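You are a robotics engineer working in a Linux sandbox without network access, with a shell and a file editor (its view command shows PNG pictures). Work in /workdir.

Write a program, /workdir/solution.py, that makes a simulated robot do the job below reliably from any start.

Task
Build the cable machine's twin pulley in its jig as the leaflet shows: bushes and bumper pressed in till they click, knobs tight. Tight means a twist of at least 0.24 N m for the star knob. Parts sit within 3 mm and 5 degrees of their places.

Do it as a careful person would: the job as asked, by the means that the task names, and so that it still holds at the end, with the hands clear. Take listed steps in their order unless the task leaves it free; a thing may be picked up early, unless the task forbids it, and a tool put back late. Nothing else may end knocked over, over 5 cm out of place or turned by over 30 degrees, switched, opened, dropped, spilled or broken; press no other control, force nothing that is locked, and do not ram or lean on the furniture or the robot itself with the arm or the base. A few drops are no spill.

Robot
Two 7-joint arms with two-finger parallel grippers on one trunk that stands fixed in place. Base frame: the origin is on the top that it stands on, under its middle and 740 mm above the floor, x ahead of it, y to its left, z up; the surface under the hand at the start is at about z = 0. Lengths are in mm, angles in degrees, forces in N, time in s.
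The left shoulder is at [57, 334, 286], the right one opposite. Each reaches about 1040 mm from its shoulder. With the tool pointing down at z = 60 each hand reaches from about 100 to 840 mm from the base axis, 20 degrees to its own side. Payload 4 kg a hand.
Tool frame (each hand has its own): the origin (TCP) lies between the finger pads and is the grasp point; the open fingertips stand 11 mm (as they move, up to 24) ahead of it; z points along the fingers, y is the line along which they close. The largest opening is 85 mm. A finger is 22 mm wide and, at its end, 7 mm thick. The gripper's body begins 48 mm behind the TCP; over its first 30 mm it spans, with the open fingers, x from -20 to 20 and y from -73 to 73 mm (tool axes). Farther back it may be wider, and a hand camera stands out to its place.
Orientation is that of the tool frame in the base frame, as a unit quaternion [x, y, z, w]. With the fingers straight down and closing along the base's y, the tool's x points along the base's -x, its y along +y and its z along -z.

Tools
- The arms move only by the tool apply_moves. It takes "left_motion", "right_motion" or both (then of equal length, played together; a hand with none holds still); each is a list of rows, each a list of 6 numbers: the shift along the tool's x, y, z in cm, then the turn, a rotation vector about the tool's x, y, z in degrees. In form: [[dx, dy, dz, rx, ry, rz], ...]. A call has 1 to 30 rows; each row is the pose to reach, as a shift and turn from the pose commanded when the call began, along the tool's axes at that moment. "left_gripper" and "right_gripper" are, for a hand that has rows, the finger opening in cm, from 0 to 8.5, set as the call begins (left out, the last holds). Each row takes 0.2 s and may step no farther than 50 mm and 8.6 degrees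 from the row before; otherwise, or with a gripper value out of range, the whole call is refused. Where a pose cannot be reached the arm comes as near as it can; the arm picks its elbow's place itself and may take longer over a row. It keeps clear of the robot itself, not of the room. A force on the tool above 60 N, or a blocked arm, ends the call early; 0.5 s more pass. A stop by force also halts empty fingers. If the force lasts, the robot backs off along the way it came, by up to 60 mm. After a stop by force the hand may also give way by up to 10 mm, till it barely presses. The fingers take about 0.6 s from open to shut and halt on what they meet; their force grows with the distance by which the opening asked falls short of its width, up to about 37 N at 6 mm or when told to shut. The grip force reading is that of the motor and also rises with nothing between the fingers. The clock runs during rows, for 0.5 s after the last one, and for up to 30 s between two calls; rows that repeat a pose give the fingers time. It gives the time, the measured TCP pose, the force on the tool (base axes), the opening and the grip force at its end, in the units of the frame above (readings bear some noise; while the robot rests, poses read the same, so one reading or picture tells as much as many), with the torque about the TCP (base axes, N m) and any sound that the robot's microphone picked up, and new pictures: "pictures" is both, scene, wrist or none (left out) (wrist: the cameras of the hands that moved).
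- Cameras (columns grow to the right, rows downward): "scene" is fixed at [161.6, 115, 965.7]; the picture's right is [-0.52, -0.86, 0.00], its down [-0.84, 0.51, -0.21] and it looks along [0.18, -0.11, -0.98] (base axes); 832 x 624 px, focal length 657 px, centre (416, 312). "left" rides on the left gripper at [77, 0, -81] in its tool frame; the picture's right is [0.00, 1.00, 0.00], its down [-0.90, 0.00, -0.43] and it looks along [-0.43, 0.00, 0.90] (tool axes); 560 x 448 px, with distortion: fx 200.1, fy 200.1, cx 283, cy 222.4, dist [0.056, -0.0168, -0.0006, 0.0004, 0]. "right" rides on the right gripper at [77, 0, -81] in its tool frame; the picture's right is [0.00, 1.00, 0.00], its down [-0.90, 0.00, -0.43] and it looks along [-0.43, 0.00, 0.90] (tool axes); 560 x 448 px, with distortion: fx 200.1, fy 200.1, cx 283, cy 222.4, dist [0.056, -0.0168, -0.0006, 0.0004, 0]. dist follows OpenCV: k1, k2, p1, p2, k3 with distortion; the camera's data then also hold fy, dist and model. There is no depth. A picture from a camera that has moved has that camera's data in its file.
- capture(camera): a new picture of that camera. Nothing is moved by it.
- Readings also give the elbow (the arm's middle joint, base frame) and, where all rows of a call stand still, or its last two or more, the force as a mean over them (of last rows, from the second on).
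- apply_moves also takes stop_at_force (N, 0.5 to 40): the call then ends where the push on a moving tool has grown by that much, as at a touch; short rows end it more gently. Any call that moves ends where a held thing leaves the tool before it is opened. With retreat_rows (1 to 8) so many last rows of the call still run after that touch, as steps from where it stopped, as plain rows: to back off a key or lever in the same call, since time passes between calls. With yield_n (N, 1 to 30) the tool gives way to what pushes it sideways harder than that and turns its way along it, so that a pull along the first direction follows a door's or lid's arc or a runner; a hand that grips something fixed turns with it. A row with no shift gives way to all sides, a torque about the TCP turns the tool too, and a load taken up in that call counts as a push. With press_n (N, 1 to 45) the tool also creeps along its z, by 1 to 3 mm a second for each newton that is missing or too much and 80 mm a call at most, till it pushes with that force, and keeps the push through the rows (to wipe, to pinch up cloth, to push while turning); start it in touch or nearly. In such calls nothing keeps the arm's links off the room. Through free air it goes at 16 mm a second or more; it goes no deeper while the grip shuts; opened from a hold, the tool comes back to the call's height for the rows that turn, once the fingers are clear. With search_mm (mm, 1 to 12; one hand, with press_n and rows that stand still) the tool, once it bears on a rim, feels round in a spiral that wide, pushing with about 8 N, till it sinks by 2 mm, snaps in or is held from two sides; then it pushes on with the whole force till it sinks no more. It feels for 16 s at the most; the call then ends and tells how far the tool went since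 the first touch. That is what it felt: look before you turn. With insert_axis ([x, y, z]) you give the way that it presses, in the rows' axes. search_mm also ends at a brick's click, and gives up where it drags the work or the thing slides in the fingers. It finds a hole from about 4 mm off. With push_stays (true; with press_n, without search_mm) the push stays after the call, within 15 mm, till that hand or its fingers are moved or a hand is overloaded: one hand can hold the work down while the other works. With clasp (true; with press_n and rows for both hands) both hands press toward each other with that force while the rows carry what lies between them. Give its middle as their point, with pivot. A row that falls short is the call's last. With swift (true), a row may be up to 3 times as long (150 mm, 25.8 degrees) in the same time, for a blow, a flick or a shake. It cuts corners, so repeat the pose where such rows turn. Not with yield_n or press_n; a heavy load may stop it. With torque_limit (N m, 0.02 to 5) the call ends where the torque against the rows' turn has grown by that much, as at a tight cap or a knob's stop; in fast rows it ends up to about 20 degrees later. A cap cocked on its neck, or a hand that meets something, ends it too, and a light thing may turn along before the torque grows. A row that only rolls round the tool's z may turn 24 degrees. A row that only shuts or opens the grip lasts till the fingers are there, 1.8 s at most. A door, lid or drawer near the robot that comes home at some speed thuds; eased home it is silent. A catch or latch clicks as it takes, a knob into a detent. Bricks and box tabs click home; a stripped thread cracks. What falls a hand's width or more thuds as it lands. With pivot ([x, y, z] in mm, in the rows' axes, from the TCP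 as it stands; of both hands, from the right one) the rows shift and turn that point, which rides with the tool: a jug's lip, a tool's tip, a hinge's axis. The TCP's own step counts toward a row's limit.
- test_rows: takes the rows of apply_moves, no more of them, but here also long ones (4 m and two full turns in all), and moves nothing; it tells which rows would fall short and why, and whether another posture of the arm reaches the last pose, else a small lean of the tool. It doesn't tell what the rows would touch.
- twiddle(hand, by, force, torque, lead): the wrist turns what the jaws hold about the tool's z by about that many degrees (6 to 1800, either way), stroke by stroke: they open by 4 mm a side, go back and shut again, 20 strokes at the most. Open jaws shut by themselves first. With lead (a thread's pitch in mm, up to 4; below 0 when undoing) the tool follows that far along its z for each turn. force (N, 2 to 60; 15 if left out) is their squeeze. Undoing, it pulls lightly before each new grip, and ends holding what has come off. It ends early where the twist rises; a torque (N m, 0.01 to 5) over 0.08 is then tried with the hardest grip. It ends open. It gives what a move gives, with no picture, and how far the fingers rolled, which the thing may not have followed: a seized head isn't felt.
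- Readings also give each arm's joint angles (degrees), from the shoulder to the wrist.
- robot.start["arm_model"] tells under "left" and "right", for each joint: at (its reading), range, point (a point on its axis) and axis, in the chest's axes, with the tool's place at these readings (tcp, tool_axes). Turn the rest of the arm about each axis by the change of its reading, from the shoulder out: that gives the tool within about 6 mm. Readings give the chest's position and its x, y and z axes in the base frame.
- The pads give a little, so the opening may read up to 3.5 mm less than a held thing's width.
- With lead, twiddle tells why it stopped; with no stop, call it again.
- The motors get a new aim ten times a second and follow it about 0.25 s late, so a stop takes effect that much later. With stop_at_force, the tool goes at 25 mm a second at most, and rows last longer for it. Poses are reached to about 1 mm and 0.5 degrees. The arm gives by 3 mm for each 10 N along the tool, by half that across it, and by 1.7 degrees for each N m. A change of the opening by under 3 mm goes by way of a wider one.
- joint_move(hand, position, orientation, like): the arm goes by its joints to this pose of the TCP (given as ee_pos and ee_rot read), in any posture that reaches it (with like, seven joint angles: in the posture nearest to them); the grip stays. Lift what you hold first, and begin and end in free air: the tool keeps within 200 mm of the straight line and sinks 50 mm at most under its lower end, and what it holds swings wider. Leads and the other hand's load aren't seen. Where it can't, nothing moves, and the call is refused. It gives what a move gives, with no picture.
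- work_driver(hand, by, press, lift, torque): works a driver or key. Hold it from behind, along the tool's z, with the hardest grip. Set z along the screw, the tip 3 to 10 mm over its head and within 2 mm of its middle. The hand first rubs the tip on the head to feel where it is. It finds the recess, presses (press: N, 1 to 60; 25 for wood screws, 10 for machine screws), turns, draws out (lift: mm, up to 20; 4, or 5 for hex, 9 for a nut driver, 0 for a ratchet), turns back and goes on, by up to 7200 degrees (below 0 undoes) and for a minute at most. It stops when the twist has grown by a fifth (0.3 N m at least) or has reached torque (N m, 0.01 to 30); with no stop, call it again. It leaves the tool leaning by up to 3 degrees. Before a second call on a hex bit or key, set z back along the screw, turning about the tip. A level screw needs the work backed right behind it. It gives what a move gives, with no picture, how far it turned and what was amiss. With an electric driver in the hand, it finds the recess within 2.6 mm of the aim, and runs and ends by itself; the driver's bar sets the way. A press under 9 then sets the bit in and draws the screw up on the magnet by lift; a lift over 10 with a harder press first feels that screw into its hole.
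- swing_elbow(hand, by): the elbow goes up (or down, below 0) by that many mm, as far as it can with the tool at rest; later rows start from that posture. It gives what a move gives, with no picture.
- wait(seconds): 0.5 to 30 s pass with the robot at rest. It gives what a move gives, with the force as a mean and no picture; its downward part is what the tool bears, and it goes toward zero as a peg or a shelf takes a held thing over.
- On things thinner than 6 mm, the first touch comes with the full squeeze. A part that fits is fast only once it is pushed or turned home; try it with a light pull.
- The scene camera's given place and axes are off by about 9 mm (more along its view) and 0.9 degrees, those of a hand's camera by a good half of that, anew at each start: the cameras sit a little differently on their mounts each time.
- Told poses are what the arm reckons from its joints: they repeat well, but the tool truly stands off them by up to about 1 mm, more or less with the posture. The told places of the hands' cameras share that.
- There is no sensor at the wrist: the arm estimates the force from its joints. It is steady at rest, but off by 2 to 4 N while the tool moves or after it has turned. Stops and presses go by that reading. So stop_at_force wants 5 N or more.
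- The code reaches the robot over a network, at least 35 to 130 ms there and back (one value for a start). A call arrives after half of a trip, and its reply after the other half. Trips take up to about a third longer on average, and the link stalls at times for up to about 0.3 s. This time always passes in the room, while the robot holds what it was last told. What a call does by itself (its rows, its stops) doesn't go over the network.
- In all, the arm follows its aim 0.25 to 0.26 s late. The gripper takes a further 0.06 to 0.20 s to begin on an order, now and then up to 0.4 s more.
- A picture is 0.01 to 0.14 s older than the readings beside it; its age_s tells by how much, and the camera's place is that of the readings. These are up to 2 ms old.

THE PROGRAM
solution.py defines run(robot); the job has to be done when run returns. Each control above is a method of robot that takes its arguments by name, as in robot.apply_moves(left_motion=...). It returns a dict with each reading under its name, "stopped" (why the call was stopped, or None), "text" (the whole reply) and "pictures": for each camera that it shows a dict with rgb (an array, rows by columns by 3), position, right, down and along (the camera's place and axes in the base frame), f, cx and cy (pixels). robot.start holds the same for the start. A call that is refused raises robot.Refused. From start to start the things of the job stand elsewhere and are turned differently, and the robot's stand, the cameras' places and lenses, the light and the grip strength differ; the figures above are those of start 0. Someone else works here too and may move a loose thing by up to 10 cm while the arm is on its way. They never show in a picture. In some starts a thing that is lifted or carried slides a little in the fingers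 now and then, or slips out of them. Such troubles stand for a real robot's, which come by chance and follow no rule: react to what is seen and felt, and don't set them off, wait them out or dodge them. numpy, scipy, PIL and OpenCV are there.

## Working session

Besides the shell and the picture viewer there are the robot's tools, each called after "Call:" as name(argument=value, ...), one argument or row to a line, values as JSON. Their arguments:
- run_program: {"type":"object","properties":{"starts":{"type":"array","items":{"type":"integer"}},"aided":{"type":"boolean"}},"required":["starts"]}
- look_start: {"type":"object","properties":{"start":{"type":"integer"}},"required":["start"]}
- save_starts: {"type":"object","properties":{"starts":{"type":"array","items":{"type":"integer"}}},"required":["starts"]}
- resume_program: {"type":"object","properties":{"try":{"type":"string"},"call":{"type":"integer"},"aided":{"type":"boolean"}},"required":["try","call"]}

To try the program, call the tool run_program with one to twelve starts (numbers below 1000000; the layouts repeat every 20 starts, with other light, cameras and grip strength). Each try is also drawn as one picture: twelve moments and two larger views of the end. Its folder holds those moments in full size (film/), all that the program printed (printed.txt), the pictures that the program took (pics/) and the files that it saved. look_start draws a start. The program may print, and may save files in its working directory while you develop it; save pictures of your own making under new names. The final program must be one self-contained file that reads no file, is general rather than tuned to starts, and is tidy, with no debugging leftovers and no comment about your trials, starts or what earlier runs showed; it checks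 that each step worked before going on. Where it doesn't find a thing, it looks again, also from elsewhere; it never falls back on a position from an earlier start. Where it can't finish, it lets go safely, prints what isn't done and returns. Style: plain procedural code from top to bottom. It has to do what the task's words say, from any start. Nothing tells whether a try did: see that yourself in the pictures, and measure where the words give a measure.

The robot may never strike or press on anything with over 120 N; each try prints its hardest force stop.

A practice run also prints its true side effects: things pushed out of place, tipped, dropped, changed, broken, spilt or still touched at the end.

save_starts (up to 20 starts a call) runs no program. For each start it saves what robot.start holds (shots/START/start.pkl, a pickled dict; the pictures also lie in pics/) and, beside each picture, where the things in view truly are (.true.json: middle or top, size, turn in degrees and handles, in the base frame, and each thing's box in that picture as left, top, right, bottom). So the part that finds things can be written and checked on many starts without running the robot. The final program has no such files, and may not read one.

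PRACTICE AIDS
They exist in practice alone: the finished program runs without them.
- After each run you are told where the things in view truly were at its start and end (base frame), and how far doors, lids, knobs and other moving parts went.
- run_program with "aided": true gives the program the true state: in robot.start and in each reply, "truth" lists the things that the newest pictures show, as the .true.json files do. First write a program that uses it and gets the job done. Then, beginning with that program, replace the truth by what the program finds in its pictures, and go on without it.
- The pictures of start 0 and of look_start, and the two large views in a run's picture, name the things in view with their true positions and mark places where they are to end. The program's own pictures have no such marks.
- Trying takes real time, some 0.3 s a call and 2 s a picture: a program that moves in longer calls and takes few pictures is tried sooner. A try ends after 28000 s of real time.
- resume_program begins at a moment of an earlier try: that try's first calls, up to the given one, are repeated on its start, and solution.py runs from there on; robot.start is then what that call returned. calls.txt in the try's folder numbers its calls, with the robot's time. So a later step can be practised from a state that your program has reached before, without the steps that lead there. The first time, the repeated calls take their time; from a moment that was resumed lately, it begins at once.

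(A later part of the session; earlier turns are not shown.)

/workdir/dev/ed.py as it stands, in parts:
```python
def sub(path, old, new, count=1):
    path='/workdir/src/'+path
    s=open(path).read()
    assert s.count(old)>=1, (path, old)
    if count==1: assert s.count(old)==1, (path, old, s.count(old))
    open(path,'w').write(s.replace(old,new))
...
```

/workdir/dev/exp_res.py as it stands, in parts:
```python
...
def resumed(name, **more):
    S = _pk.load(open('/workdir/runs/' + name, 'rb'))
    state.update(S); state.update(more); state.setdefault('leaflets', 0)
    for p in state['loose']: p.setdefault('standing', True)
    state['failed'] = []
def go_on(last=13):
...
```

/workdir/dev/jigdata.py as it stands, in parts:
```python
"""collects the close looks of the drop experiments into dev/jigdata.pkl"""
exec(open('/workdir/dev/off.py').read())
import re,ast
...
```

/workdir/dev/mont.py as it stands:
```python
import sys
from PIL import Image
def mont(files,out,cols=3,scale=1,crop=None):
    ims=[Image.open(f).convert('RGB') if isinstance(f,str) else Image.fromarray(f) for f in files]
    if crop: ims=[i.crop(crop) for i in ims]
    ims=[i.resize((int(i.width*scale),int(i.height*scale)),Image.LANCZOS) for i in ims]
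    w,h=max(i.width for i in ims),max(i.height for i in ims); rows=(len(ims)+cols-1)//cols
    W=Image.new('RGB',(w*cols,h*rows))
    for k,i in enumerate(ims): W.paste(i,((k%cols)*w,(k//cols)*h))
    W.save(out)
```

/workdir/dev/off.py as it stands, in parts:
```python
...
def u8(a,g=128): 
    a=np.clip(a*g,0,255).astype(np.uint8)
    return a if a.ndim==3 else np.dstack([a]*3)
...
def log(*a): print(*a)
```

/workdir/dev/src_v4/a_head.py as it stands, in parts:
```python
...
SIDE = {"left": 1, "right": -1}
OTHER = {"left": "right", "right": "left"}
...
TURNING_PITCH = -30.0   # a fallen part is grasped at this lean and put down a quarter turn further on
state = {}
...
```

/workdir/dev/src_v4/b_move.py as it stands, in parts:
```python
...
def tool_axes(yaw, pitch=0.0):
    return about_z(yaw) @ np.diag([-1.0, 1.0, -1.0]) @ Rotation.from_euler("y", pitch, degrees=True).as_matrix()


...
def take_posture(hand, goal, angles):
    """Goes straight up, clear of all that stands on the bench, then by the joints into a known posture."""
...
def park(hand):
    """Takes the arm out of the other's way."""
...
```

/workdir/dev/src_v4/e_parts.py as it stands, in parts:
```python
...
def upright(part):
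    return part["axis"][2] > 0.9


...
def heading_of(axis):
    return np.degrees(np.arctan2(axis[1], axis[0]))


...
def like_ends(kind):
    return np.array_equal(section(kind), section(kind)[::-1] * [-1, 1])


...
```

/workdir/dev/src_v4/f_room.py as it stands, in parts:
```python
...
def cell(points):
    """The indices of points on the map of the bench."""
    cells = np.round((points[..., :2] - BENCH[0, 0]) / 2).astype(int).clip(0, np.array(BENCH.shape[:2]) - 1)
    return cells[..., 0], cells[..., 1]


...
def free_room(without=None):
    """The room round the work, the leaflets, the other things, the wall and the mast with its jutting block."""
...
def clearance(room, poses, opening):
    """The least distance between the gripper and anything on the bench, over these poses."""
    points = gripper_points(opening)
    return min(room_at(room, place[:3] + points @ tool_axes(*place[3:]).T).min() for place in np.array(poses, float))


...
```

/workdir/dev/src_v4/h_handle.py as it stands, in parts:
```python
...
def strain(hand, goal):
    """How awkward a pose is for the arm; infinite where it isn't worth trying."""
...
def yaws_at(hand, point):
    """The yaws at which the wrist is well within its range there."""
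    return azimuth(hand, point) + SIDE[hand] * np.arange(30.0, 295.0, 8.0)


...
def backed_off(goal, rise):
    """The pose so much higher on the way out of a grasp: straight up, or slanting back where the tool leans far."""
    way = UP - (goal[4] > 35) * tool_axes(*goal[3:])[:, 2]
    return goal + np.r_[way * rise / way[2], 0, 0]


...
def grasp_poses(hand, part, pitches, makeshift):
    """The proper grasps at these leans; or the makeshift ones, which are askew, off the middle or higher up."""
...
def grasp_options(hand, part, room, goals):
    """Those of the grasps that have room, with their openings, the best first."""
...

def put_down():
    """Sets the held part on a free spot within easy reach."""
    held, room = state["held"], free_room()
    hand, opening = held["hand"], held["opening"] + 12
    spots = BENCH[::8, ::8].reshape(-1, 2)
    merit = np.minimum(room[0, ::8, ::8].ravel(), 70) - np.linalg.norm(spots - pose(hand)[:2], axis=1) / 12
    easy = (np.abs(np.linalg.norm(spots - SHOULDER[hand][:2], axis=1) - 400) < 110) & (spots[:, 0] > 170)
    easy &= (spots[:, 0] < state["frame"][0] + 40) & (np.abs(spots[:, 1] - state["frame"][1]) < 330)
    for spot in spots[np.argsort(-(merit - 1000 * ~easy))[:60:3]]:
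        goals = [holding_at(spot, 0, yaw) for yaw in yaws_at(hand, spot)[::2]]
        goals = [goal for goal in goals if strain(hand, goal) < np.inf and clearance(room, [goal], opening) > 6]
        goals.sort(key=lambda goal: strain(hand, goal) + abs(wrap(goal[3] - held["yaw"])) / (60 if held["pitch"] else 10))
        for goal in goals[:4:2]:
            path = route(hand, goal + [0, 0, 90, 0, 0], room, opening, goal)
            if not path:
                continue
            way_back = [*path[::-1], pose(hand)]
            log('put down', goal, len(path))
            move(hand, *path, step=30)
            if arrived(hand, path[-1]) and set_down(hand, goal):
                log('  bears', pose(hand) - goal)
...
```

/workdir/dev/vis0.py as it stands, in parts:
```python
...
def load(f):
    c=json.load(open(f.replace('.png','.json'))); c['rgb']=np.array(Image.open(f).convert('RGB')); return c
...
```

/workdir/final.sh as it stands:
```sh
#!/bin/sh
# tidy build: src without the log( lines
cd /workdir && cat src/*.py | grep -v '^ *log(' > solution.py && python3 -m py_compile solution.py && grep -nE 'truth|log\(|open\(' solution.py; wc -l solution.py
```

```bash
cd /workdir; cat src/f_room.py src/f_search.py src/g_survey.py
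```

```text
# ---------------------------------------------------------------- what stands in the way

BENCH = grid((350, 0), (420, 640), 2.0)
LEVELS = np.array([0, 5, 10, 12, 17, 21, 28, 40, 50, 54, 64, 72, 90, 115, 135, 160, 200, 240, 270])


def extent(part):
    """The radius and the height of the room that a part takes up."""
    width, height = PARTS[part["kind"]]["width"], PARTS[part["kind"]]["height"]
    level, rise = np.hypot(*part["axis"][:2]), abs(part["axis"][2])
    return np.hypot(width, height * level) / 2, part["floor"] + width * level + height * rise


def odd_pixels(view):
    """Where the picture shows anything but bare bench."""
    image = cv2.GaussianBlur(view["image"], (0, 0), 1.0)
    level = image.mean(-1) + 0.15
    colour = np.abs(image - image.mean(-1, keepdims=True)).sum(-1) / level
    slope = np.hypot(cv2.Sobel(level, -1, 1, 0), cv2.Sobel(level, -1, 0, 1)) / 8 / level
    odd = ((colour > 0.13) | (slope > 0.03) | (level < 0.55)).astype(np.uint8)
    return cv2.morphologyEx(odd, cv2.MORPH_CLOSE, cv2.getStructuringElement(cv2.MORPH_ELLIPSE, (9, 9)))


def map_bench(views, parts):
    """Notes the heights of the leaflets, which lean back, and of all other things that are not the job's."""
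    odd, warmth, count = 0, 0.0, 0
    for view in views:
        pixels = project(view, at_height(BENCH, 2.0)).astype(np.float32)
        colours, clear = sample(view, pixels)
        odd = odd + cv2.remap(odd_pixels(view), pixels, None, cv2.INTER_NEAREST) * clear
        warmth = warmth + np.clip((colours[..., 0] - colours[..., 2]) / (colours.mean(-1) + 0.05), 0, 0.12) * clear
        count = count + clear
    known = on_jig(BENCH, 7) | on_cover(BENCH, 12)
    for part in parts:
        known |= np.linalg.norm(BENCH - part["place"], axis=-1) < extent(part)[0] + 11
    clutter = ndimage.binary_fill_holes((odd >= 0.8 * count) & ~known) & ~known
    state["clutter"] = ndimage.binary_opening(clutter, np.ones((3, 3)))
    paper = (ndimage.uniform_filter(warmth / np.maximum(count, 1), 3) > 0.035) & ~known & (BENCH[..., 0] > state["frame"][0])
    labels, _ = ndimage.label(ndimage.binary_opening(ndimage.binary_closing(paper, np.ones((3, 3))), np.ones((11, 11))))
    sizes = np.bincount(labels.ravel())
    depth = 2.0 * np.cumsum(np.maximum.accumulate((labels > 0) & (sizes[labels] > 2500), axis=0), axis=0)
    state["leaflets"] = np.maximum(state["leaflets"], np.minimum(depth * np.tan(np.radians(70)), 268))


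def cell(points):
    """The indices of points on the map of the bench."""
    cells = np.round((points[..., :2] - BENCH[0, 0]) / 2).astype(int).clip(0, np.array(BENCH.shape[:2]) - 1)
    return cells[..., 0], cells[..., 1]


def in_the_open(point):
    """Whether a point is in reach, and neither on a leaflet nor by the wall nor on the mast."""
    return (state["leaflets"][cell(point)] < 40 and point[0] < state["frame"][0] + WALL - 130 and np.hypot(*point) > 55
            and min(from_shoulder(hand, point) for hand in SIDE) < 720)


def work_heights(without=None):
    """The heights of the jig with the frame's plate and the fitted parts, of the cover and its stand, and of the loose parts."""
    ahead, across = np.moveaxis(plate_coordinates(state["frame"], BENCH), -1, 0)
    along, across = np.abs(ahead), np.abs(across)
    plate = (along < PLATE[0] / 2) & (across < PLATE[1] / 2)
    lugs = ((np.abs(along - 81) < 15) & (across < 35)) | ((along < 116) & (across < 20))
    shapes = [(on_jig(BENCH), 5), (plate | lugs, 10)]
    for kind, place in STEPS[:state["done"]]:
        size = PARTS.get(kind, COVER)
        inside = plate if kind == "cover" else np.hypot(ahead - place, across) < size["width"] / 2 + 0.5
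        shapes += [(inside, size["seat"] + size["height"]), (np.hypot(ahead - place, across) < 5.5, POSTS[place])]
    along, across = np.abs(np.moveaxis(plate_coordinates(state["stand"], BENCH), -1, 0))
    shapes += [((along < 68) & (across < 9), 5), ((np.abs(along - 68) < 7) & (across < 33), 12)]
    if without != "cover" and "cover" in wanted():
        shapes.append((on_cover(BENCH), 17))
    shapes += [(np.linalg.norm(BENCH - part["place"], axis=-1) < extent(part)[0] + 1, extent(part)[1])
               for part in state["loose"] if part is not without]
    return np.max([inside * top for inside, top in shapes], 0)


def room_round(blocked):
    """How far each point of the bench is from what is blocked, for each of the levels."""
    return 2 * np.minimum([cv2.distanceTransform((~points).astype(np.uint8), cv2.DIST_L2, 5) for points in blocked], 500) - 1


def work_room():
    heights = work_heights()
    return room_round([heights > level for level in LEVELS])


def free_room(without=None):
    """The room round the work, the leaflets, the other things, the wall and the mast with its jutting block."""
    from_mast = np.linalg.norm(BENCH, axis=-1)
    posts = [top * (np.linalg.norm(BENCH - on_plate(state["frame"], along), axis=-1) < 5.5) for along, top in POSTS.items()]
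    heights = np.max([*posts, work_heights(without), state["leaflets"], 50 * (state["clutter"] & (state["leaflets"] == 0)),
                      89 * (from_mast < 50), 1000 * ((from_mast < 28) | (BENCH[..., 0] > state["frame"][0] + WALL))], 0)
    block = (BENCH[..., 0] < 77) & (np.abs(BENCH[..., 1]) < 26)
    return room_round([(heights > level) | (block & (72 <= level < 115)) for level in LEVELS])


def gripper_points(opening):
    """Points on the underside of the fingers, the palm, the wrist and the camera, in the tool's frame."""
    half, tip = opening / 2, tip_reach(opening)
    outline = [(half, tip), (half + 4, tip), (half + 7, tip), (half + 10, tip - 15), (half + 14, tip - 32),
               (half + 22, tip - 38), (half + 30, tip - 50), (half + 31, tip - 60), (0, -48), (half / 2, -48)]
    points = [[x, side * y, z] for y, z in outline for x in (-11, -4, 4, 11) for side in (-1, 1)]
    points += [[x, y, -48] for x in (-20, 20) for y in np.linspace(-1, 1, 9) * (half + 30)]
    points += [[48 * np.cos(angle), 48 * np.sin(angle), z] for angle in np.arange(16) * np.pi / 8 for z in (-78, -150, -230)]
    points += [[x, y, z] for x, z in ((58, -70), (80, -76), (102, -88), (90, -125)) for y in (-24, 0, 24)]
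    return np.array(points, float)


def room_at(room, points):
    level = np.searchsorted(LEVELS, points[..., 2] - 1.5, side="right").clip(1) - 1
    return np.where(points[..., 2] < 0, -1, room[(level, *cell(points))])


def clearance(room, poses, opening):
    """The least distance between the gripper and anything on the bench, over these poses."""
    points = gripper_points(opening)
    return min(room_at(room, place[:3] + points @ tool_axes(*place[3:]).T).min() for place in np.array(poses, float))


def route(hand, goal, room, opening, *beyond):
    """A path in free air from where the hand is to a pose, from which the poses beyond are in reach; or None."""
    start, goal = pose(hand), np.array(goal, float)
    hubs = [[state["frame"][0] - 40, (start[1] + goal[1]) / 2], [340, SIDE[hand] * 120], [340, goal[1]]]
    for z in dict.fromkeys([max(start[2], goal[2]), max(goal[2], 150.0), 310.0]):
        first, last = raised(start, z), raised(goal, z)
        ways = [[], [np.r_[first[:3], last[3:]]], [np.r_[last[:3], first[3:]]]]
        ways += [[np.r_[hub, z, first[3:]], np.r_[hub, z, last[3:]]] for hub in hubs]
        ways = [way for way in ways if clearance(room, in_steps(first, [*way, last, goal], 15.0, 6.0), opening) > 12]
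        for way in ways[::3]:
            path = [first, *way, last, goal]
            path = [step for before, step in zip([start, *path], path) if np.abs(step - before).max() > 1] or [goal]
            if reachable(hand, *path, *beyond):
                return path
    return None


# ---------------------------------------------------------------- recognising a part that has fallen

def all_axes(kind):
    """Directions all round, some 18 degrees apart; a part with like ends is never upside down."""
    return [np.array([np.sin(tilt) * np.cos(heading), np.sin(tilt) * np.sin(heading), np.cos(tilt)])
            for tilt in np.radians(np.arange(0, 91 if like_ends(kind) else 181, 18))
            for heading in np.linspace(0, 2 * np.pi, max(round(20 * np.sin(tilt)), 1), endpoint=False)]


def visible_edges(kind, axis, eye):
    """Points on the rims and sides that show from the direction eye, about the part's middle, and the way each edge runs."""
    corners, across = section(kind), unit(np.cross(axis, eye))
    faces, points, ways = np.diff(corners, axis=0), [], []
    for i, (along, radius) in enumerate(corners):
        angles = np.linspace(0, 2 * np.pi, int(3 * radius), endpoint=False)[:, None]
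        out = np.cos(angles) * across + np.sin(angles) * np.cross(axis, across)
        beside = unit(faces[max(i - 1, 0):i + 1])
        facing = sum((rise * out - spread * axis) @ eye > 0.05 for rise, spread in beside)
        hollow = len(beside) == 2 and np.linalg.det(beside) > 0
        smooth = 0.7 < beside[0] @ beside[-1] < 0.99
        out = out[facing == 2 if hollow else facing == 1 if smooth else facing > 0]
        points.append(along * axis + radius * out)
        ways.append(np.cross(axis, out))
    for corner, face in zip(corners, faces):
        count = int(face[0] * np.linalg.norm(np.cross(axis, eye)) / 2)
        line = corner + (np.arange(count)[:, None] + 0.5) / max(count, 1) * face
        for side in (-1, 1):
            points.append(line @ [axis, side * across])
            ways.append(np.tile(face @ [axis, side * across], (count, 1)))
    return np.concatenate(points), unit(np.concatenate(ways))


def shape_scores(views, kind, axis, middles, blur):
    """How well a part's edges and colours fit the pictures, blurred by so many pixels, at each of some nearby points.
    Lines that all run one way count for nothing. The first colour has to show in each picture, the others in some."""
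    middle = middles.mean(0)
    score, colours, count, total = 0.0, 0.0, 0, 0
    for view in views:
        fields = view.setdefault("fields", {})
        if blur not in fields:
            fields[blur] = edge_directions(view["image"], 0.6 / blur).astype(np.float32)
        if kind not in fields:
            fields[kind] = [tint(view["image"], name).astype(np.float32) / share for name, share in PARTS[kind]["colours"].items()]
        points, ways = (values[::round(blur / 0.6)] for values in visible_edges(kind, axis, unit(camera(view)[0] - middle)))
        outline, ahead, inside = project(view, middle + [points, points + 0.1 * ways, 0.75 * points]).astype(np.float32)
        shifts = (project(view, middles) - project(view, middle)).astype(np.float32)[:, None]
        right, down = unit(ahead - outline).T
        expected = np.stack([right ** 2 - down ** 2, -2 * right * down], -1)
        bias = expected.mean(0)
        seen = cv2.remap(fields[blur], outline + shifts, None, cv2.INTER_LINEAR)
        clear = cv2.remap(view["clear"], outline + shifts, None, cv2.INTER_NEAREST)
        edges = (seen * clear[..., None]).reshape(len(middles), -1) @ (expected - bias).ravel() / (1 - bias @ bias)
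        shown = np.array([(cv2.remap(field, inside + shifts, None, cv2.INTER_LINEAR) * clear).sum(1) for field in fields[kind]])
        score = score + edges * np.minimum(shown[0] / np.maximum(clear.sum(1), 1), 1)
        colours, count, total = colours + shown, count + clear.sum(1), total + len(points)
    count = np.maximum(count, 0.75 * total)
    return score / count * np.minimum(colours[1:] / count, 1).prod(0)


def best_match(views, room, kind, axis, middles, blur):
    """The best of those middles at which a part is clear of the work and yet borne by it or by the bench."""
    size = np.array([PARTS[kind]["height"], PARTS[kind]["width"]]) / 2
    depth = (size / np.maximum([abs(axis[2]), np.hypot(*axis[:2])], 1e-3)).min()
    floor = middles[:, 2] - middle_height(kind, axis)
    possible = (floor > -1.5) & (room_at(room, at_height(middles, floor - 2)) < np.hypot(*size))
    possible &= (room_at(room, middles) > size.min() - 3) & (room_at(room, middles - (depth - 5) * UP) > 0)
    middles = middles[possible] if possible.any() else middles[:1]
    scores = shape_scores(views, kind, axis, middles, blur) if possible.any() else np.zeros(1)
    return {"kind": kind, "axis": axis, "middle": middles[scores.argmax()], "score": float(scores.max())}


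def score_of(match):
    return match["score"]


def refine(views, room, match):
    """Shifts and tips a match in ever finer steps to where it fits best."""
    cube = np.stack(np.meshgrid(*[np.arange(-2, 3)] * 3), -1).reshape(-1, 3)
    for blur, step, turn in ((1.5, 1.5, 0.16), (1.5, 1, 0.12), (1.5, 1, 0.08), (0.6, 0.7, 0.08), (0.6, 0.5, 0.05), (0.6, 0.4, 0.04)):
        aside = np.linalg.svd(match["axis"][None])[2][1:]
        match = max((best_match(views, room, match["kind"], axis, match["middle"] + step * cube, blur)
                     for axis in unit(match["axis"] + turn * grid((0, 0), 1, 1).reshape(-1, 2) @ aside)), key=score_of)
    return match


def shows_wheel_top(views, place):
    """Whether a wheel that lies flat on the bench shows the rings that only its top has."""
    edges = level_evidence(views, grid(place, 30, 0.5), PARTS["wheel"]["height"], ())["edges"]
    return round_mean(edges, 0.5, 22, 25.5)[60, 60] > 0.15


def as_part(views, room, match):
    """A part that touches nothing lies flat on the bench; at the work, whose edges may mislead, a match counts for less."""
    kind, axis, middle = match["kind"], match["axis"], match["middle"]
    part = {"kind": kind, "place": middle[:2], "floor": max(middle[2] - middle_height(kind, axis), 0), "axis": axis,
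            "standing": False, "score": match["score"]}
    flat = max((UP, -UP, lying_axis(kind, heading_of(axis))), key=lambda way: way @ axis)
    if room_at(room, raised(middle, 2)) < extent(part)[0] + 1:
        part["score"] -= 0.15 if set(PARTS[kind]["colours"]) <= {"grey", "dim"} else 0.05
    elif flat @ axis > 0.9:
        part.update(floor=0, axis=flat)
        if kind == "wheel" and not lying(part):
            part["axis"] = UP if shows_wheel_top(views, part["place"]) else -UP
        if upright(part):
            part.update(standing=True, score=min(part["score"], pinpoint(views, kind, part["place"])[1]))
    part["score"] -= 0.06 * sum(np.linalg.norm(goal[:2] - part["place"]) < 15 for _, goal in state["failed"])
    return part


def recognise(views, kinds, spot, reach):
    """The part of these kinds, in any pose, that fits the pictures best within some 15 mm more than reach of a spot."""
    room, chosen = work_room(), []
    offsets = np.concatenate([at_height(grid((0, 0), 15, 3.0).reshape(-1, 2), floor) for floor in range(0, 73, 4)])
    matches = [best_match(views, room, kind, axis, np.r_[tile, middle_height(kind, axis)] + offsets, 1.5)
               for tile in grid(spot, reach, 33.0).reshape(-1, 2) for kind in kinds for axis in all_axes(kind)]
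    for match in sorted(matches, key=score_of, reverse=True):
        alike = [match["axis"] @ other["axis"] for other in chosen if np.linalg.norm(match["middle"] - other["middle"]) < 10]
        if len(chosen) < 30 and len(alike) < 12 and max(alike, default=0) < 0.9:
            chosen.append(match)
    return max((as_part(views, room, refine(views, room, match)) for match in chosen), key=score_of)


# ---------------------------------------------------------------- looking over the bench

def use(hand):
    """Parks the other arm and brings this one over the jig, in its working posture."""
    side, (x, y, _) = SIDE[hand], state["frame"]
    if state["working"] != hand:
        park(OTHER[hand])
        take_posture(hand, np.array([330, side * 60, 330, side * 90, 0]), [-2, 20, -65, 90, 19, 82, 26])
        state["working"] = hand
    elif pose(hand)[2] < 190:
        move(hand, raised(pose(hand), 190))


def stand_ready():
    """Both hands high over the bench, each on its own side."""
    for hand in sorted(SIDE, key=lambda name: name != state["working"]):
        take_posture(hand, np.array([360, SIDE[hand] * 220, 365, SIDE[hand] * 45, 0]), [-40, 14, -75, 93, 15, 86, 95])
    state["working"] = None


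def find_frame():
    """Finds the frame from high up."""
    views = []
    for x, y, pitch in ((340, 170, 15), (300, 300, 25), (440, 170, 0)):
        move_both({hand: np.array([x, SIDE[hand] * y, 365, SIDE[hand] * 35, pitch]) for hand in SIDE})
        for hand in SIDE:
            views.append(look(hand))
            state["offset"][hand] += views[-1]["tool_place"] - tool(hand)[0]
        state["frame"] = spot_plate(views, "frame", 10)
        if state["frame"] is not None:
            return
    raise RuntimeError("the frame is not to be seen")


def bench_views(elsewhere=False):
    """Eight pictures that between them show the bench from several sides."""
    x, y, _ = state["frame"]
    stands = [(260, 140, 35, 28), (x + 30, 140, 35, 0), (x + 30, 330, 35, 0), (260, 330, 35, 28)]
    if elsewhere:
        stands = [(300, 190, 10, 35), (x - 20, 190, 75, 0), (x - 10, 290, 110, 0), (290, 290, 70, 20)]
    views = []
    for ahead, aside, yaw, pitch in stands:
        move_both({hand: np.array([ahead, y + SIDE[hand] * aside, 220, SIDE[hand] * yaw, pitch]) for hand in SIDE})
        views += [look(hand) for hand in SIDE]
    return views


def find_cover():
    """Finds the cover in pictures of the whole bench, and gives these."""
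    for elsewhere in (False, True):
        stand_ready()
        views = bench_views(elsewhere)
        cover = spot_plate(views, "cover", 15)
        if cover is not None:
            state["cover"] = cover
            return views
    raise RuntimeError("the cover is nowhere to be seen")


def missing():
    """The kinds of which fewer parts are known than are still wanted."""
    return [kind for kind in PARTS if sum(part["kind"] == kind for part in state["loose"]) < wanted().count(kind)]


def take_stock(views):
    """Notes where the wanted parts plainly stand, and what else is on the bench."""
    found = find_parts(views)
    map_bench(views, found)
    for part in found:
        if part["kind"] in missing() and part["score"] > 0.3 and in_the_open(part["place"]):
            state["loose"].append(part)
    map_bench(views, state["loose"])
    state["first_clutter"] = ndimage.binary_dilation(state["clutter"], iterations=3)


def close_views(spot):
    """Pictures of a spot from three sides, as far as the arm gets there."""
    hand = min(SIDE, key=lambda name: abs(from_shoulder(name, spot) - 460) - 60 * (name == state["working"]))
    easy = SHOULDER[hand][:2] + [370, -SIDE[hand] * 220]
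    use(hand)
    room, views = free_room(), []
    for turn in (70, 160, 250) if SIDE[hand] * (pose(hand)[3] - azimuth(hand, spot)) < 160 else (250, 160, 70):
        for share in (0, 0.25, 0.5):
            point = spot + share * (easy - spot)
            path = route(hand, np.r_[point, 110 + 120 * share, azimuth(hand, point) + SIDE[hand] * turn, 0], room, 60)
            if path and not travel(hand, *path, opening=60, rest=2):
                return views
            if path:
                views.append(look(hand))
                break
    return views


def note_found(part):
    state["loose"].append(part)
    state["clutter"] &= np.linalg.norm(BENCH - part["place"], axis=-1) > extent(part)[0] + 11


def examine(spots, reach=0):
    """Looks closely at one spot after another while parts are missing, and notes each that shows plainly;
    gives the doubtful ones. What has lain there from the beginning may belong to other work, and counts only if it stands."""
    doubtful = []
    for spot in spots:
        if missing() and (reach or all(np.linalg.norm(spot - part["place"]) > extent(part)[0] + 4 for part in state["loose"])):
            views = close_views(spot)
            if views:
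                part = recognise(views, missing(), spot, reach)
                log('CLOSE', len(views), spot, reach, state["done"], part)
                there_before = state["first_clutter"][cell(part["place"])]
                if part["score"] > 0.3 and (part["standing"] or not there_before):
                    note_found(part)
                elif not there_before:
                    doubtful.append({**part, "standing": False})
    return doubtful


def survey(elsewhere=False):
    """Looks the bench over again. Gives the spots that look like a missing part and, once one has been lost,
    those with a new thing of a part's size, the nearest to the loss first."""
    stand_ready()
    views = bench_views(elsewhere)
    map_bench(views, state["loose"])
    spots = [part["place"] for part in find_parts(views) if part["kind"] in missing()
             and (part["score"] > 0.3 or state["lost_at"] is None or not state["first_clutter"][cell(part["place"])])]
    if state["lost_at"] is not None:
        labels, count = ndimage.label(state["clutter"] & ~state["first_clutter"])
        blobs = [BENCH[labels == label] for label in range(1, count + 1)]
        spots += [blob.mean(0) for blob in blobs if 20 < len(blob) < 1500]
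        spots.sort(key=from_loss)
    log('survey', missing(), np.round([spot for spot in spots if in_the_open(spot)][:8]).tolist())
    return [spot for spot in spots if in_the_open(spot)][:8]


def from_loss(spot):
    return 0 if state["lost_at"] is None else np.linalg.norm(spot - state["lost_at"])


def calibrate_cameras(views):
    """Each hand looks at the frame and the cover from three sides."""
    for hand, side in SIDE.items():
        use(hand)
        x, y, _ = state["frame"]
        close = []
        for goal in ([x + 30, y, 140, side * 10, 0], [x - 50, y, 140, side * 180, 0], [x, y + side * 20, 130, side * 90, 0]):
            move(hand, goal, rest=2)
            close.append(look(hand))
        if not calibrate(hand, [view for view in views if view["hand"] == hand] + close):
            raise RuntimeError(f"the {hand} camera's pictures don't fit the frame and the cover")
        state["frame"][2] = wrap(state["frame"][2] - 90, 180) + 90
        exact, share = fit_plate(close[-1], "frame", state["frame"], PLATE_HEIGHTS["frame"], (2, 2))
        state["frame_for"][hand] = exact if share > 0.5 else state["frame"].copy()
        state["stand"] = state["cover"].copy()
        log('calib', hand, state["mount"][hand], state["frame"], exact, share, state["cover"], state["offset"][hand])
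```

```bash
cd /workdir; cat dev/rec.py dev/exp_res.py dev/exp_jig.py dev/ed.py; cat dev/off.py; ls runs/028_start18 | head -50
```

```text
# ---- development wrapper
import pickle as _pk, traceback as _tb
_LOG = []
_TRUTH = []
_NAME = {'short spacer':'short spacer','wheel':'pulley wheel','bush':'brass bush','guard':'cable guard','long spacer':'long spacer','knob':'star knob','bumper':'rubber bumper','cover':'cover plate'}
def log(*a):
    open('log.txt', 'a').write('[%d] ' % (len(_LOG) - 1) + ' '.join(str(round(x, 2) if isinstance(x, float) else x) for x in a).replace('\n', ' | ') + '\n')
def truth(kind, near):
    T = [t for t in _TRUTH if t['name'] == _NAME[kind]]
    if not T: return None
    t = min(T, key=lambda t: np.hypot(t['centre'][0] - near[0], t['centre'][1] - near[1]))
    return t['centre'], t['foot_top_z'], t['tilt'], t['yaw']
class _Rec:
    def __init__(s, r): s.r = r; s.start = r.start; s.Refused = r.Refused
    def __getattr__(s, n):
        f = getattr(s.r, n)
        def g(**k):
            r = f(**k)
            if r.get('pictures') and 'truth' in r: _TRUTH[:] = r['truth']
            _LOG.append((n, k, {a: b for a, b in r.items() if a != 'pictures'}, {c: {a: b for a, b in p.items() if a != 'rgb'} for c, p in r.get('pictures', {}).items()}))
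            if 'heard' in r.get('text', '') : log('   HEARD', r['text'][r['text'].index('heard'):][:60].split('\n')[0])
            if 'out of reach' in r.get('text', '') and n != 'test_rows': log('   OUT OF REACH', n, r['text'][:200])
            if r.get('stopped') and n == 'apply_moves' and 'stop_at_force' not in k and 'press_n' not in k: log('   STOPPED', r['stopped'])
            return r
        return g
_run = run
def run(robot):
    np.set_printoptions(suppress=True, linewidth=200, precision=1)
    _LOG.append(('start', {}, {a: b for a, b in robot.start.items() if a != 'pictures'}, {}))
    try: _run(_Rec(robot))
    except Exception: print(_tb.format_exc())
    finally:
        _pk.dump(_LOG, open('log.pkl', 'wb'))
        _pk.dump({k: v for k, v in state.items() if k not in ('robot', 'reply', 'held')}, open('state.pkl', 'wb'))

# ---- experiment: resumed with a saved state
def resumed(name, **more):
    S = _pk.load(open('/workdir/runs/' + name, 'rb'))
    state.update(S); state.update(more); state.setdefault('leaflets', 0)
    for p in state['loose']: p.setdefault('standing', True)
    state['failed'] = []
def go_on(last=13):
    for kind, along in STEPS[state['done']:last]:
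        log('====', kind, along, state["reply"]["time_s"])
        for _ in range(4):
            if kind == "cover": fetch_cover()
            else: fetch(kind, on_plate(state["frame"], along))
            if fit(kind, along): break
        else: raise RuntimeError(f"the {kind} won't go on")
        state["done"] += 1

# ---- experiment: drops over the jig
def which_start(robot):
    for n in range(20):
        s = _pk.load(open('/workdir/shots/%d/start.pkl' % n, 'rb'))
        if np.allclose(s['left_ee_pos'], robot.start['left_ee_pos'], atol=0.5) and np.allclose(s['right_ee_pos'], robot.start['right_ee_pos'], atol=0.5): return n
    return 0
_fit = fit; _examine = examine; _E = {}
def examine(spots, reach=0):
    kinds = missing(); n = len(state['loose'])
    result = _examine(spots, reach)
    for kind in kinds if len(spots) else []: log('  TRUE', kind, [(t['centre'], t['foot_top_z'], t['tilt'], t['yaw']) for t in _TRUTH if t['name'] == _NAME[kind]], 'FOUND' if len(state['loose']) > n else '')
    _pk.dump({k: v for k, v in state.items() if k not in ('robot', 'reply', 'held')}, open('state_%d.pkl' % (len(_LOG) - 1), 'wb'))
    return result
def fit(kind, along):
    if not _E:
        n = which_start(state['robot']); _E['rng'] = np.random.default_rng(n + SEED)
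        _E['drops'] = sorted(_E['rng'].choice([0, 1, 2, 3, 4, 5, 6, 7, 8, 10, 11, 12], 4, replace=False)); log('DROPS', n, _E['drops'])
    if state['done'] not in _E['drops']:
        done = _fit(kind, along)
        if done and not _E['drops']: raise RuntimeError('experiment over')
        return done
    _E['drops'].remove(state['done']); rng = _E['rng']; hand = state['held']['hand']; w = PARTS[kind]['width']
    point = on_plate(state['frame' if rng.random() < 0.85 else 'cover'], rng.uniform(-100, 100), rng.uniform(-30, 30))
    goal = holding_at(point, 92, working_yaw(hand, state['frame']))
    path = route(hand, goal, free_room(), w)
    if not path: return _fit(kind, along)
    move(hand, *path, step=35, rest=1)
    move(hand, pose(hand), opening=w + 10, rest=3); move(hand, pose(hand), opening=0, rest=2); still_held(); look(hand)
    log('DROP', kind, point, truth(kind, point))
    return False
def sub(path, old, new, count=1):
    path='/workdir/src/'+path
    s=open(path).read()
    assert s.count(old)>=1, (path, old)
    if count==1: assert s.count(old)==1, (path, old, s.count(old))
    open(path,'w').write(s.replace(old,new))
def swap(path, first, following, new):
    """replaces from 'first' up to 'following' (None: the end)"""
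    path='/workdir/src/'+path
    s=open(path).read()
    a=s.index(first); b=s.index(following,a+1) if following else len(s)
    open(path,'w').write(s[:a]+new+s[b:])
"""offline harness: loads src/*.py, gives views of a run"""
import glob, json, pickle, sys, os
import numpy as np
from PIL import Image
sys.path.insert(0,'/workdir/dev')
from mont import mont
np.set_printoptions(suppress=True,linewidth=200,precision=2)
for f in sorted(glob.glob('/workdir/src/*.py')): exec(compile(open(f).read(),f,'exec'))
def reset():
    state.update(bleed={},offset={h:np.zeros(3) for h in SIDE}, mount={h:np.zeros(6) for h in SIDE})
def load_run(d, keep=False, only=None):
    """returns views (with 'n' call number) and log"""
    if not keep: reset()
    log=pickle.load(open(d+'/log.pkl','rb'))
    files=sorted(f for f in glob.glob(d+'/pics/*.png') if not os.path.basename(f).startswith('000') and 'scene' not in f)
    files.sort(key=lambda f:(int(os.path.basename(f).split('_')[0]),f))
    views=[]; k=0
    for i,(n,kw,r,p) in enumerate(log):
        if 'left_ee_pos' in r: state['reply']=r
        for h in sorted(p):
            if h=='scene': continue
            if only is not None and not only(i): k+=1; continue
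            pic=dict(p[h]); pic['rgb']=np.array(Image.open(files[k]).convert('RGB'))
            v=as_view(h,pic); v['file']=files[k]; v['rgb']=pic['rgb']; v['i']=i; v['truth']=r.get('truth',[]); v['opening']=reading(h,'opening'); k+=1
            views.append(v)
    return views,log
def truth_of(views):
    T={}
    for v in views:
        for t in v['truth']: T[(t['name'],tuple(t['centre']))]=t
    return [T[k] for k in sorted(T)]
def u8(a,g=128): 
    a=np.clip(a*g,0,255).astype(np.uint8)
    return a if a.ndim==3 else np.dstack([a]*3)
RUNS=['runs/008_start18']+['runs/009_start%d'%i for i in (2,6,7,9,11,12,15)]
def log(*a): print(*a)
calls.txt
film
film.png
log.pkl
log.txt
pics
printed.txt
solution.py
state.pkl
state_1078.pkl
state_1108.pkl
state_1139.pkl
state_1170.pkl
state_1201.pkl
state_1232.pkl
state_1263.pkl
state_1289.pkl
state_1320.pkl
state_1351.pkl
state_1382.pkl
state_1413.pkl
state_1444.pkl
state_165.pkl
state_197.pkl
state_229.pkl
state_346.pkl
state_381.pkl
state_467.pkl
state_480.pkl
state_508.pkl
state_614.pkl
state_627.pkl
state_658.pkl
state_671.pkl
state_703.pkl
state_735.pkl
state_936.pkl
```

```bash
cd /workdir; ./final.sh; grep -n -A14 '^\[107[0-9]\]' runs/028_start18/log.txt | cut -c1-260 | head -50; cat > dev/t_turn.py <<'E'
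import sys; sys.path.insert(0,'/workdir/dev')
exec(open('/workdir/dev/off.py').read())
L=pickle.load(open('runs/028_start18/log.pkl','rb'))
for n in (1108,):
    S=pickle.load(open('runs/028_start18/state_%d.pkl'%n,'rb')); state.update(S); state['held']=None
    state['reply']=[r for _,_,r,_ in L[:n+1] if 'left_ee_pos' in r][-1]
    part=[p for p in state['loose'] if p['kind']=='bumper'][0]
    print(part, heading_of(part['axis']), state['failed'], state['frame'], state['cover'], state['stand'])
    room=free_room(part)
    for hand in SIDE:
        print(hand, yaws_at(hand,part['place'])[[0,-1]])
        for goal in grasp_poses(hand,part,[TURNING_PITCH],False):
            print('  ',goal, strain(hand,goal), clearance(room,[goal],21), [clearance(room,[backed_off(goal,z)],29) for z in (0,30,70)])
    for i in range(n,n+12): print(i, L[i][0], L[i][2].get('text','')[:200].replace('\n',' | '))
E
python3 dev/t_turn.py
```

```text
617:def in_the_open(point):
894:        if part["kind"] in missing() and part["score"] > 0.3 and in_the_open(part["place"]):
953:    return [spot for spot in spots if in_the_open(spot)][:8]
1580 solution.py
215:[1078] CLOSE 3 [ 206.9 -114. ] 0 12 {'kind': 'bumper', 'place': array([ 204.2, -116.4]), 'floor': 0, 'axis': array([-0., -0., -1.]), 'standing': False, 'score': np.float64(0.7013071821035584)}
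216:[1078]   TRUE bumper [([204.0, -115.0, 9.0], [0.0, 18.0], 180, -125.0)] FOUND
217-[1080] plan left [ 191.9 -123.6   28.8   30.1  -30. ] 37.0 2
218-[1082] look bumper [ 204.2 -116.4] [ 203.2 -116.4] 0.68
219-[1089] closed 20.4 [ 190.9 -123.7   28.6   30.   -29.7] [-11.9   0.   29.3] ([205.0, -115.0, 9.0], [0.0, 18.0], 179, -127.0)
220-[1091] put down [ 167.2 -149.1   25.   195.1   60. ] 2
221-[1095]   bears [ 0.2  0.1  2.4 -0.2  0.1]
222-[1108] CLOSE 3 [ 186. -144.] 0 12 {'kind': 'bumper', 'place': array([ 185.3, -145.2]), 'floor': 0, 'axis': array([1. , 0.2, 0. ]), 'standing': False, 'score': np.float64(0.6006326470323788)}
223-[1108]   TRUE bumper [([185.0, -144.0, 11.0], [-4.0, 26.0], 87, 114.0)] FOUND
224-[1110] plan left [ 185.3 -145.2   26.5  193.7    0. ] 37.0 2
225-[1112] look bumper [ 185.3 -145.2] [ 185.3 -145.2] 0.58
226-[1119] closed 21.6 [ 185.3 -145.6   26.4  193.8    0.3] [-0.  -0.  26.4] ([185.0, -145.0, 11.0], [-3.0, 26.0], 87, 114.0)
227-[1121] put down [ 186.  -144.    26.4   67.1    0. ] 2
228-[1127]   bears [-0.2 -0.2 -0.8  0.3 -0.4]
229-[1139] CLOSE 3 [ 186. -144.] 0 12 {'kind': 'bumper', 'place': array([ 186.3, -144.5]), 'floor': 0, 'axis': array([-0.3, -0.9,  0. ]), 'standing': False, 'score': np.float64(0.5933061264853441)}
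230-[1139]   TRUE bumper [([186.0, -143.0, 11.0], [-3.0, 24.0], 90, -21.0)] FOUND
{'kind': 'bumper', 'place': array([ 185.3, -145.2]), 'floor': 0, 'axis': array([0.97, 0.24, 0.  ]), 'standing': False, 'score': np.float64(0.6006326470323788)} 13.743588861431588 [('right', array([261.04,  83.76,  89.22, -86.03,   0.  ]))] [276.57  10.76  90.02] [386.22  10.73  90.01] [386.81  11.11  89.97]
left [-45.01 218.99]
   [ 200.65 -141.45   28.76  193.74  -30.  ] 7.208119628714386 -1.0 [np.float32(-1.0), np.float32(22.175198), np.float32(102.60003)]
right [  25.8 -238.2]
   [ 200.65 -141.45   28.76 -166.26  -30.  ] 6.291880371285614 -1.0 [np.float32(-1.0), np.float32(22.175198), np.float32(102.60003)]
1108 capture taken
1109 apply_moves time_s: 2053.8 | left_ee_pos: [186.0, -143.9, 190.0] | left_ee_rot: [0.999, -0.043, -0.001, 0.001] | left_ft_force: [1.0, -0.3, 1.1] | left_ft_torque: [0.16, 0.21, -0.12] | left_opening: 60.8 | left_finger_force:
1110 test_rows every row is in reach
1111 apply_moves time_s: 2056.1 | left_ee_pos: [184.3, -144.6, 95.1] | left_ee_rot: [0.993, 0.117, 0.001, 0.0] | left_ft_force: [2.0, -1.5, -1.0] | left_mean force: [1.65, -1.84, -1.09] | left_ft_torque: [0.26, 0.46, -0.02] | lef
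1112 capture taken
1113 apply_moves time_s: 2057.3 | left_ee_pos: [185.2, -145.6, 66.2] | left_ee_rot: [0.993, 0.12, 0.001, 0.0] | left_ft_force: [-0.2, -1.9, 0.7] | left_ft_torque: [0.38, -0.02, -0.02] | left_opening: 36.9 | left_finger_force: 0.1
1114 apply_moves time_s: 2058.3 | left_ee_pos: [185.4, -145.6, 66.2] | left_ee_rot: [0.993, 0.121, 0.001, 0.0] | left_ft_force: [-0.5, -2.2, 0.9] | left_ft_torque: [0.41, 0.04, -0.02] | left_opening: 36.9 | left_finger_force: 0.0
1115 apply_moves time_s: 2059.3 | left_ee_pos: [184.6, -145.1, 65.6] | left_ee_rot: [0.993, 0.12, -0.003, -0.001] | left_ft_force: [-0.3, -2.4, 0.4] | left_ft_torque: [0.43, 0.01, -0.05] | left_opening: 36.9 | left_finger_force: 
1116 apply_moves time_s: 2060.3 | left_ee_pos: [184.8, -145.6, 65.8] | left_ee_rot: [0.993, 0.12, -0.004, -0.001] | left_ft_force: [0.1, -2.0, 0.2] | left_ft_torque: [0.41, 0.06, -0.05] | left_opening: 36.9 | left_finger_force: 0
1117 apply_moves time_s: 2062.6 | left_ee_pos: [185.0, -145.9, 25.9] | left_ee_rot: [0.993, 0.12, 0.003, 0.001] | left_ft_force: [0.7, 0.2, -0.5] | left_ft_torque: [-0.01, 0.23, 0.11] | left_opening: 36.9 | left_finger_force: 0.0
1118 apply_moves time_s: 2063.6 | left_ee_pos: [184.9, -145.8, 25.7] | left_ee_rot: [0.993, 0.12, 0.003, 0.001] | left_ft_force: [1.0, -0.3, -0.6] | left_ft_torque: [0.03, 0.26, 0.1] | left_opening: 21.6 | left_finger_force: 25.1
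1119 capture taken
```

```bash
cd /workdir; cat > /tmp/e.py <<'E'
exec(open('/workdir/dev/ed.py').read())
sub('h_handle.py','''def put_down():
    """Sets the held part on a free spot within easy reach."""
''','''def leaves_room(room, spot, goal):
    """Whether the held part, put down from this pose, stands upright or has room for the grasp that turns it further."""
    hand, kind, axis = state["held"]["hand"], state["held"]["kind"], tool_axes(*goal[3:]) @ state["held"]["axis"]
    part = {"kind": kind, "place": spot, "floor": 0, "axis": -axis if like_ends(kind) and axis[2] < 0 else axis}
    return upright(part) or bool(grasp_options(hand, part, room, grasp_poses(hand, part, [TURNING_PITCH], False)))


def put_down():
    """Sets the held part on a free spot within easy reach."""
''')
sub('h_handle.py','''        goals = [goal for goal in goals if strain(hand, goal) < np.inf and clearance(room, [goal], opening) > 6]
''','''        goals = [goal for goal in goals
                 if strain(hand, goal) < np.inf and clearance(room, [goal], opening) > 6 and leaves_room(room, spot, goal)]
''')
sub('g_survey.py','''    side, (x, y, _) = SIDE[hand], state["frame"]
    if state["working"] != hand:
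        park(OTHER[hand])
        take_posture(hand, np.array([330, side * 60, 330, side * 90, 0]), [-2, 20, -65, 90, 19, 82, 26])
''','''    if state["working"] != hand:
        park(OTHER[hand])
        take_posture(hand, np.array([330, SIDE[hand] * 60, 330, SIDE[hand] * 90, 0]), [-2, 20, -65, 90, 19, 82, 26])
''')
E
python3 /tmp/e.py; tail -25 runs/028_start16/log.txt | cut -c1-300; cat > dev/t_knob.py <<'E'
import sys; sys.path.insert(0,'/workdir/dev')
exec(open('/workdir/dev/off.py').read())
L=pickle.load(open('runs/028_start16/log.pkl','rb'))
n=840
S=pickle.load(open('runs/028_start16/state_%d.pkl'%n,'rb')); state.update(S); state['held']=None
state['reply']=[r for _,_,r,_ in L[:n+1] if 'left_ee_pos' in r][-1]
print(state['loose'], state['frame'])
part=[p for p in state['loose'] if p['kind']=='knob'][-1]
room=free_room(part)
for pitches,ms in [([0], False), ([15, -15, 28, -25], False), ([0], True), ([42, 55], False), ([65], False), ([20, -20], True)]:
    for hand in SIDE:
        G=grasp_poses(hand,part,pitches,ms)
        print(pitches,ms,hand,len(G),sum(strain(hand,g)<np.inf for g in G),max(clearance(room,[g],32) for g in G),len(grasp_options(hand,part,room,G)))
H=np.max([state['leaflets'],50*state['clutter']],0)
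im=u8(H/270,255); i,j=cell(part['place']); cv2.circle(im,(int(j),int(i)),8,(255,0,0),1)
Image.fromarray(im[::-1,::-1]).resize((1282,842)).save('v/knob_map.png')
for i in range(n,len(L)): print(i, L[i][0], L[i][2].get('text','')[:100].replace('\n',' | '))
E
python3 dev/t_knob.py
```

```text
[693]   seen [377.4   9.9  90.1] 0.86 ([376.0, 11.0, 52.0], [49.0, 54.0], 0, -90.0)
[693] after True
[693] ==== knob -46.0 1163.0
[695] plan left [ 362.5 -179.    26.7   90.8    0. ] 48.0 2
[697] look knob [ 362.5 -179. ] [ 363.1 -180.7] 0.89
[704] closed 31.9 [ 363.6 -180.2   26.9   90.8    0.3] [ 0.4  0.  26.9] ([362.0, -180.0, 9.0], [0.0, 18.0], 0, -26.0)
[708]   slide 0.0 0.8688929 0.8688929 [378.5 -38.7 119.4  90.3  -0.1] [ 0.4  0.  26.9] ([377.0, -38.0, 102.0], [92.0, 111.0], 0, -26.0)
[713]   lower 70.0 : the force on the tool changed by as much [ 0.7  0.9 -9.   0.2 -0.2] 31.9
[714]   slide 0.0 0.8597571 0.8597571 [377.8 -36.8  96.9  90.4  -0.2] [ 0.4  0.  26.9] ([376.0, -37.0, 79.0], [70.0, 88.0], 1, -26.0)
[715]   search 62.7 : it sank and bears again, or is held from [  0.    0.  -16.3  -0.   -0.1] 31.9
[719]   twiddle 5.3 890.0 None
[720]   twiddle 3.3 720.0 None
[721]   twiddle 0.4 578.0 the twist at the wrist rose to the torque asked for
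[790]   twist 16 32.7 0.41 [ 26  34  18  22  27  18  11  -3  22  51  15  30  25  18 -14   6   3  14  27  37  30  32  12  16  16   7   6  34]
[791]   knob ([376.0, -36.0, 63.0], [54.0, 72.0], 0, -68.0)
[794] after True
[794] ==== knob 46.0 1444.7
[797] plan left [226.  -89.   26.7  89.8   0. ] 48.0 2
[799] look knob [226. -89.] [226.4 -90.8] 0.89
[806] closed 31.1 [226.  -90.4  26.9  90.2  -0.2] [ 0.5 -0.  26.9] ([225.0, -90.0, 9.0], [0.0, 18.0], 1, -19.0)
[811] LOST knob [500.6 -86.7 118.6  90.2   0.1] time_s: 1467.3 | left_ee_pos: [500.0, -86.5, 117.6] | left_ee_rot: [0.708, -0.706, -0.003, 0.004] | left_ft_force: [0.6, 0.4, 0.8] | left_mean force: [0.78, 0.25, 0.88] | left_ft_torque: [0.0, -0.07, 0.01] | left
[812] DROP knob [500.7 -86.3] ([564.0, -144.0, 9.0], [0.0, 18.0], 0, -113.0)
[827] survey ['knob'] [[561.0, -143.0], [565.0, -143.0], [434.0, -495.0], [55.0, -278.0], [-65.0, 256.0], [-47.0, -466.0], [547.0, 605.0]]
[840] CLOSE 3 [ 561.3 -142.8] 0 11 {'kind': 'knob', 'place': array([ 563.4, -143. ]), 'floor': 0, 'axis': array([0., 0., 1.]), 'standing': True, 'score': 0.5401205025881611}
[840]   TRUE knob [([564.0, -144.0, 9.0], [0.0, 18.0], 0, -113.0), ([376.0, -36.0, 63.0], [54.0, 72.0], 0, -68.0)] FOUND
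[{'kind': 'bumper', 'place': array([ 250.  , -147.48]), 'floor': 0, 'axis': array([0., 0., 1.]), 'standing': True, 'score': 0.4555394649505615}, {'kind': 'knob', 'place': array([ 563.37, -142.96]), 'floor': 0, 'axis': array([0., 0., 1.]), 'standing': True, 'score': 0.5401205025881611}] [375.99  11.52  90.11]
[0] False left 34 34 -1.0 0
[0] False right 34 34 -1.0 0
[15, -15, 28, -25] False left 136 80 -1.0 0
[15, -15, 28, -25] False right 136 136 -1.0 0
[0] True left 408 408 -1.0 0
[0] True right 408 408 -1.0 0
[42, 55] False left 68 43 1.0 0
[42, 55] False right 68 64 1.0 0
[65] False left 34 21 3.0 0
[65] False right 34 30 3.0 0
[20, -20] True left 816 468 1.0 0
[20, -20] True right 816 816 1.0 0
840 capture taken
841 apply_moves time_s: 1528.4 | left_ee_pos: [339.9, 619.8, 365.0] | left_ee_rot: [0.865, -0.501, -0.002, -0.001] | left_
842 joint_move time_s: 1538.2 | left_ee_pos: [339.9, 619.8, 364.9] | left_ee_rot: [0.865, -0.501, -0.002, -0.001] | left_
843 joint_move time_s: 1540.6 | left_ee_pos: [359.6, 219.0, 365.1] | left_ee_rot: [-0.382, 0.924, 0.0, 0.001] | left_ft_f
```

View /workdir/v/knob_map.png

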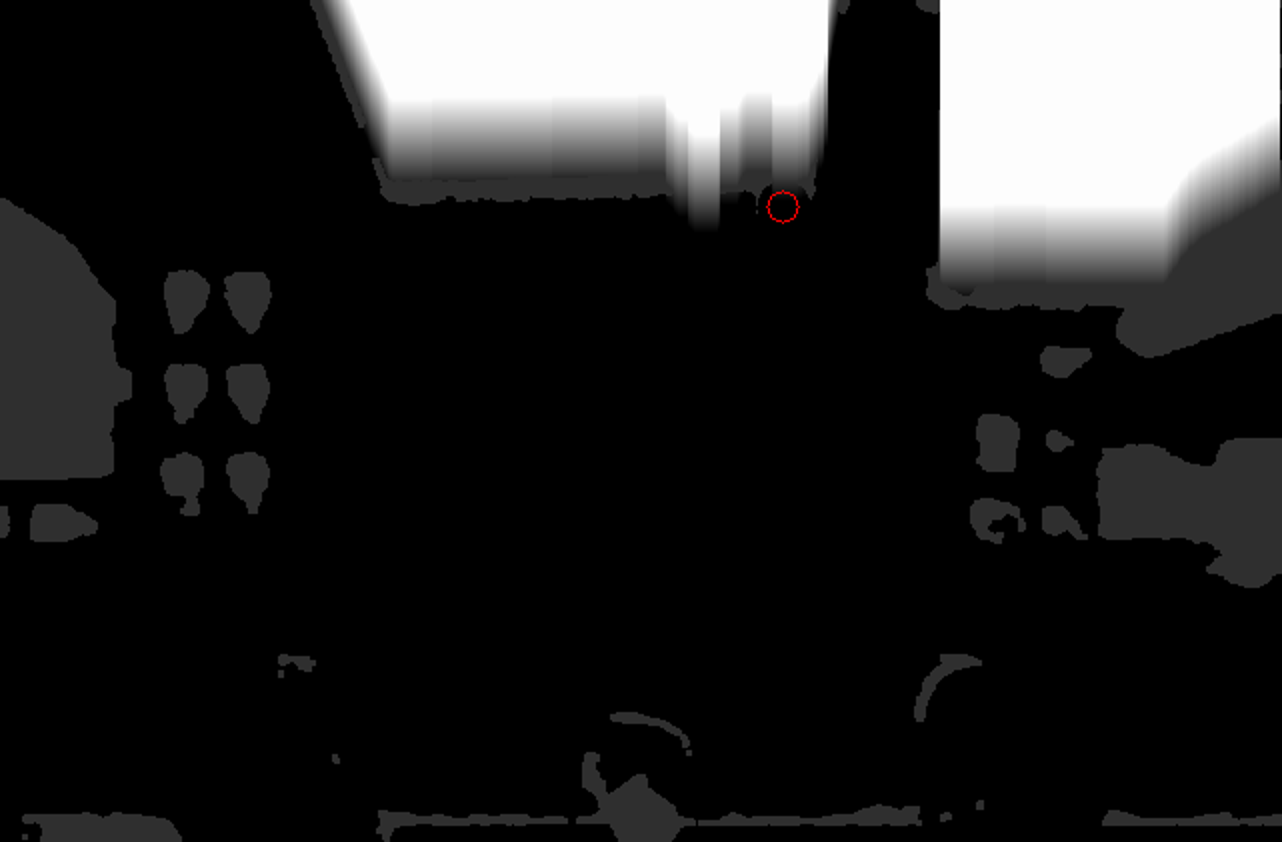

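```bash
cd /workdir; (cat src/*.py dev/rec.py dev/exp_res.py; cat <<'E'
def build():
    resumed('028_start18/state_1078.pkl')
    go_on(13)
E
) > solution.py; python3 -m py_compile solution.py; sed -n '1075,1082p' runs/028_start18/calls.txt | cut -c1-150; ls runs | tail -12
```

```text
1075 1998.2 s capture
1076 1998.3 s test_rows
1077 2001.7 s apply_moves
1078 2001.8 s capture
1079 2006.4 s apply_moves
1080 2006.5 s test_rows
1081 2009.3 s apply_moves
1082 2009.4 s capture
027_start3
027_start5
027_start6
027_start8
028_start11
028_start12
028_start13
028_start14
028_start15
028_start16
028_start17
028_start18
```

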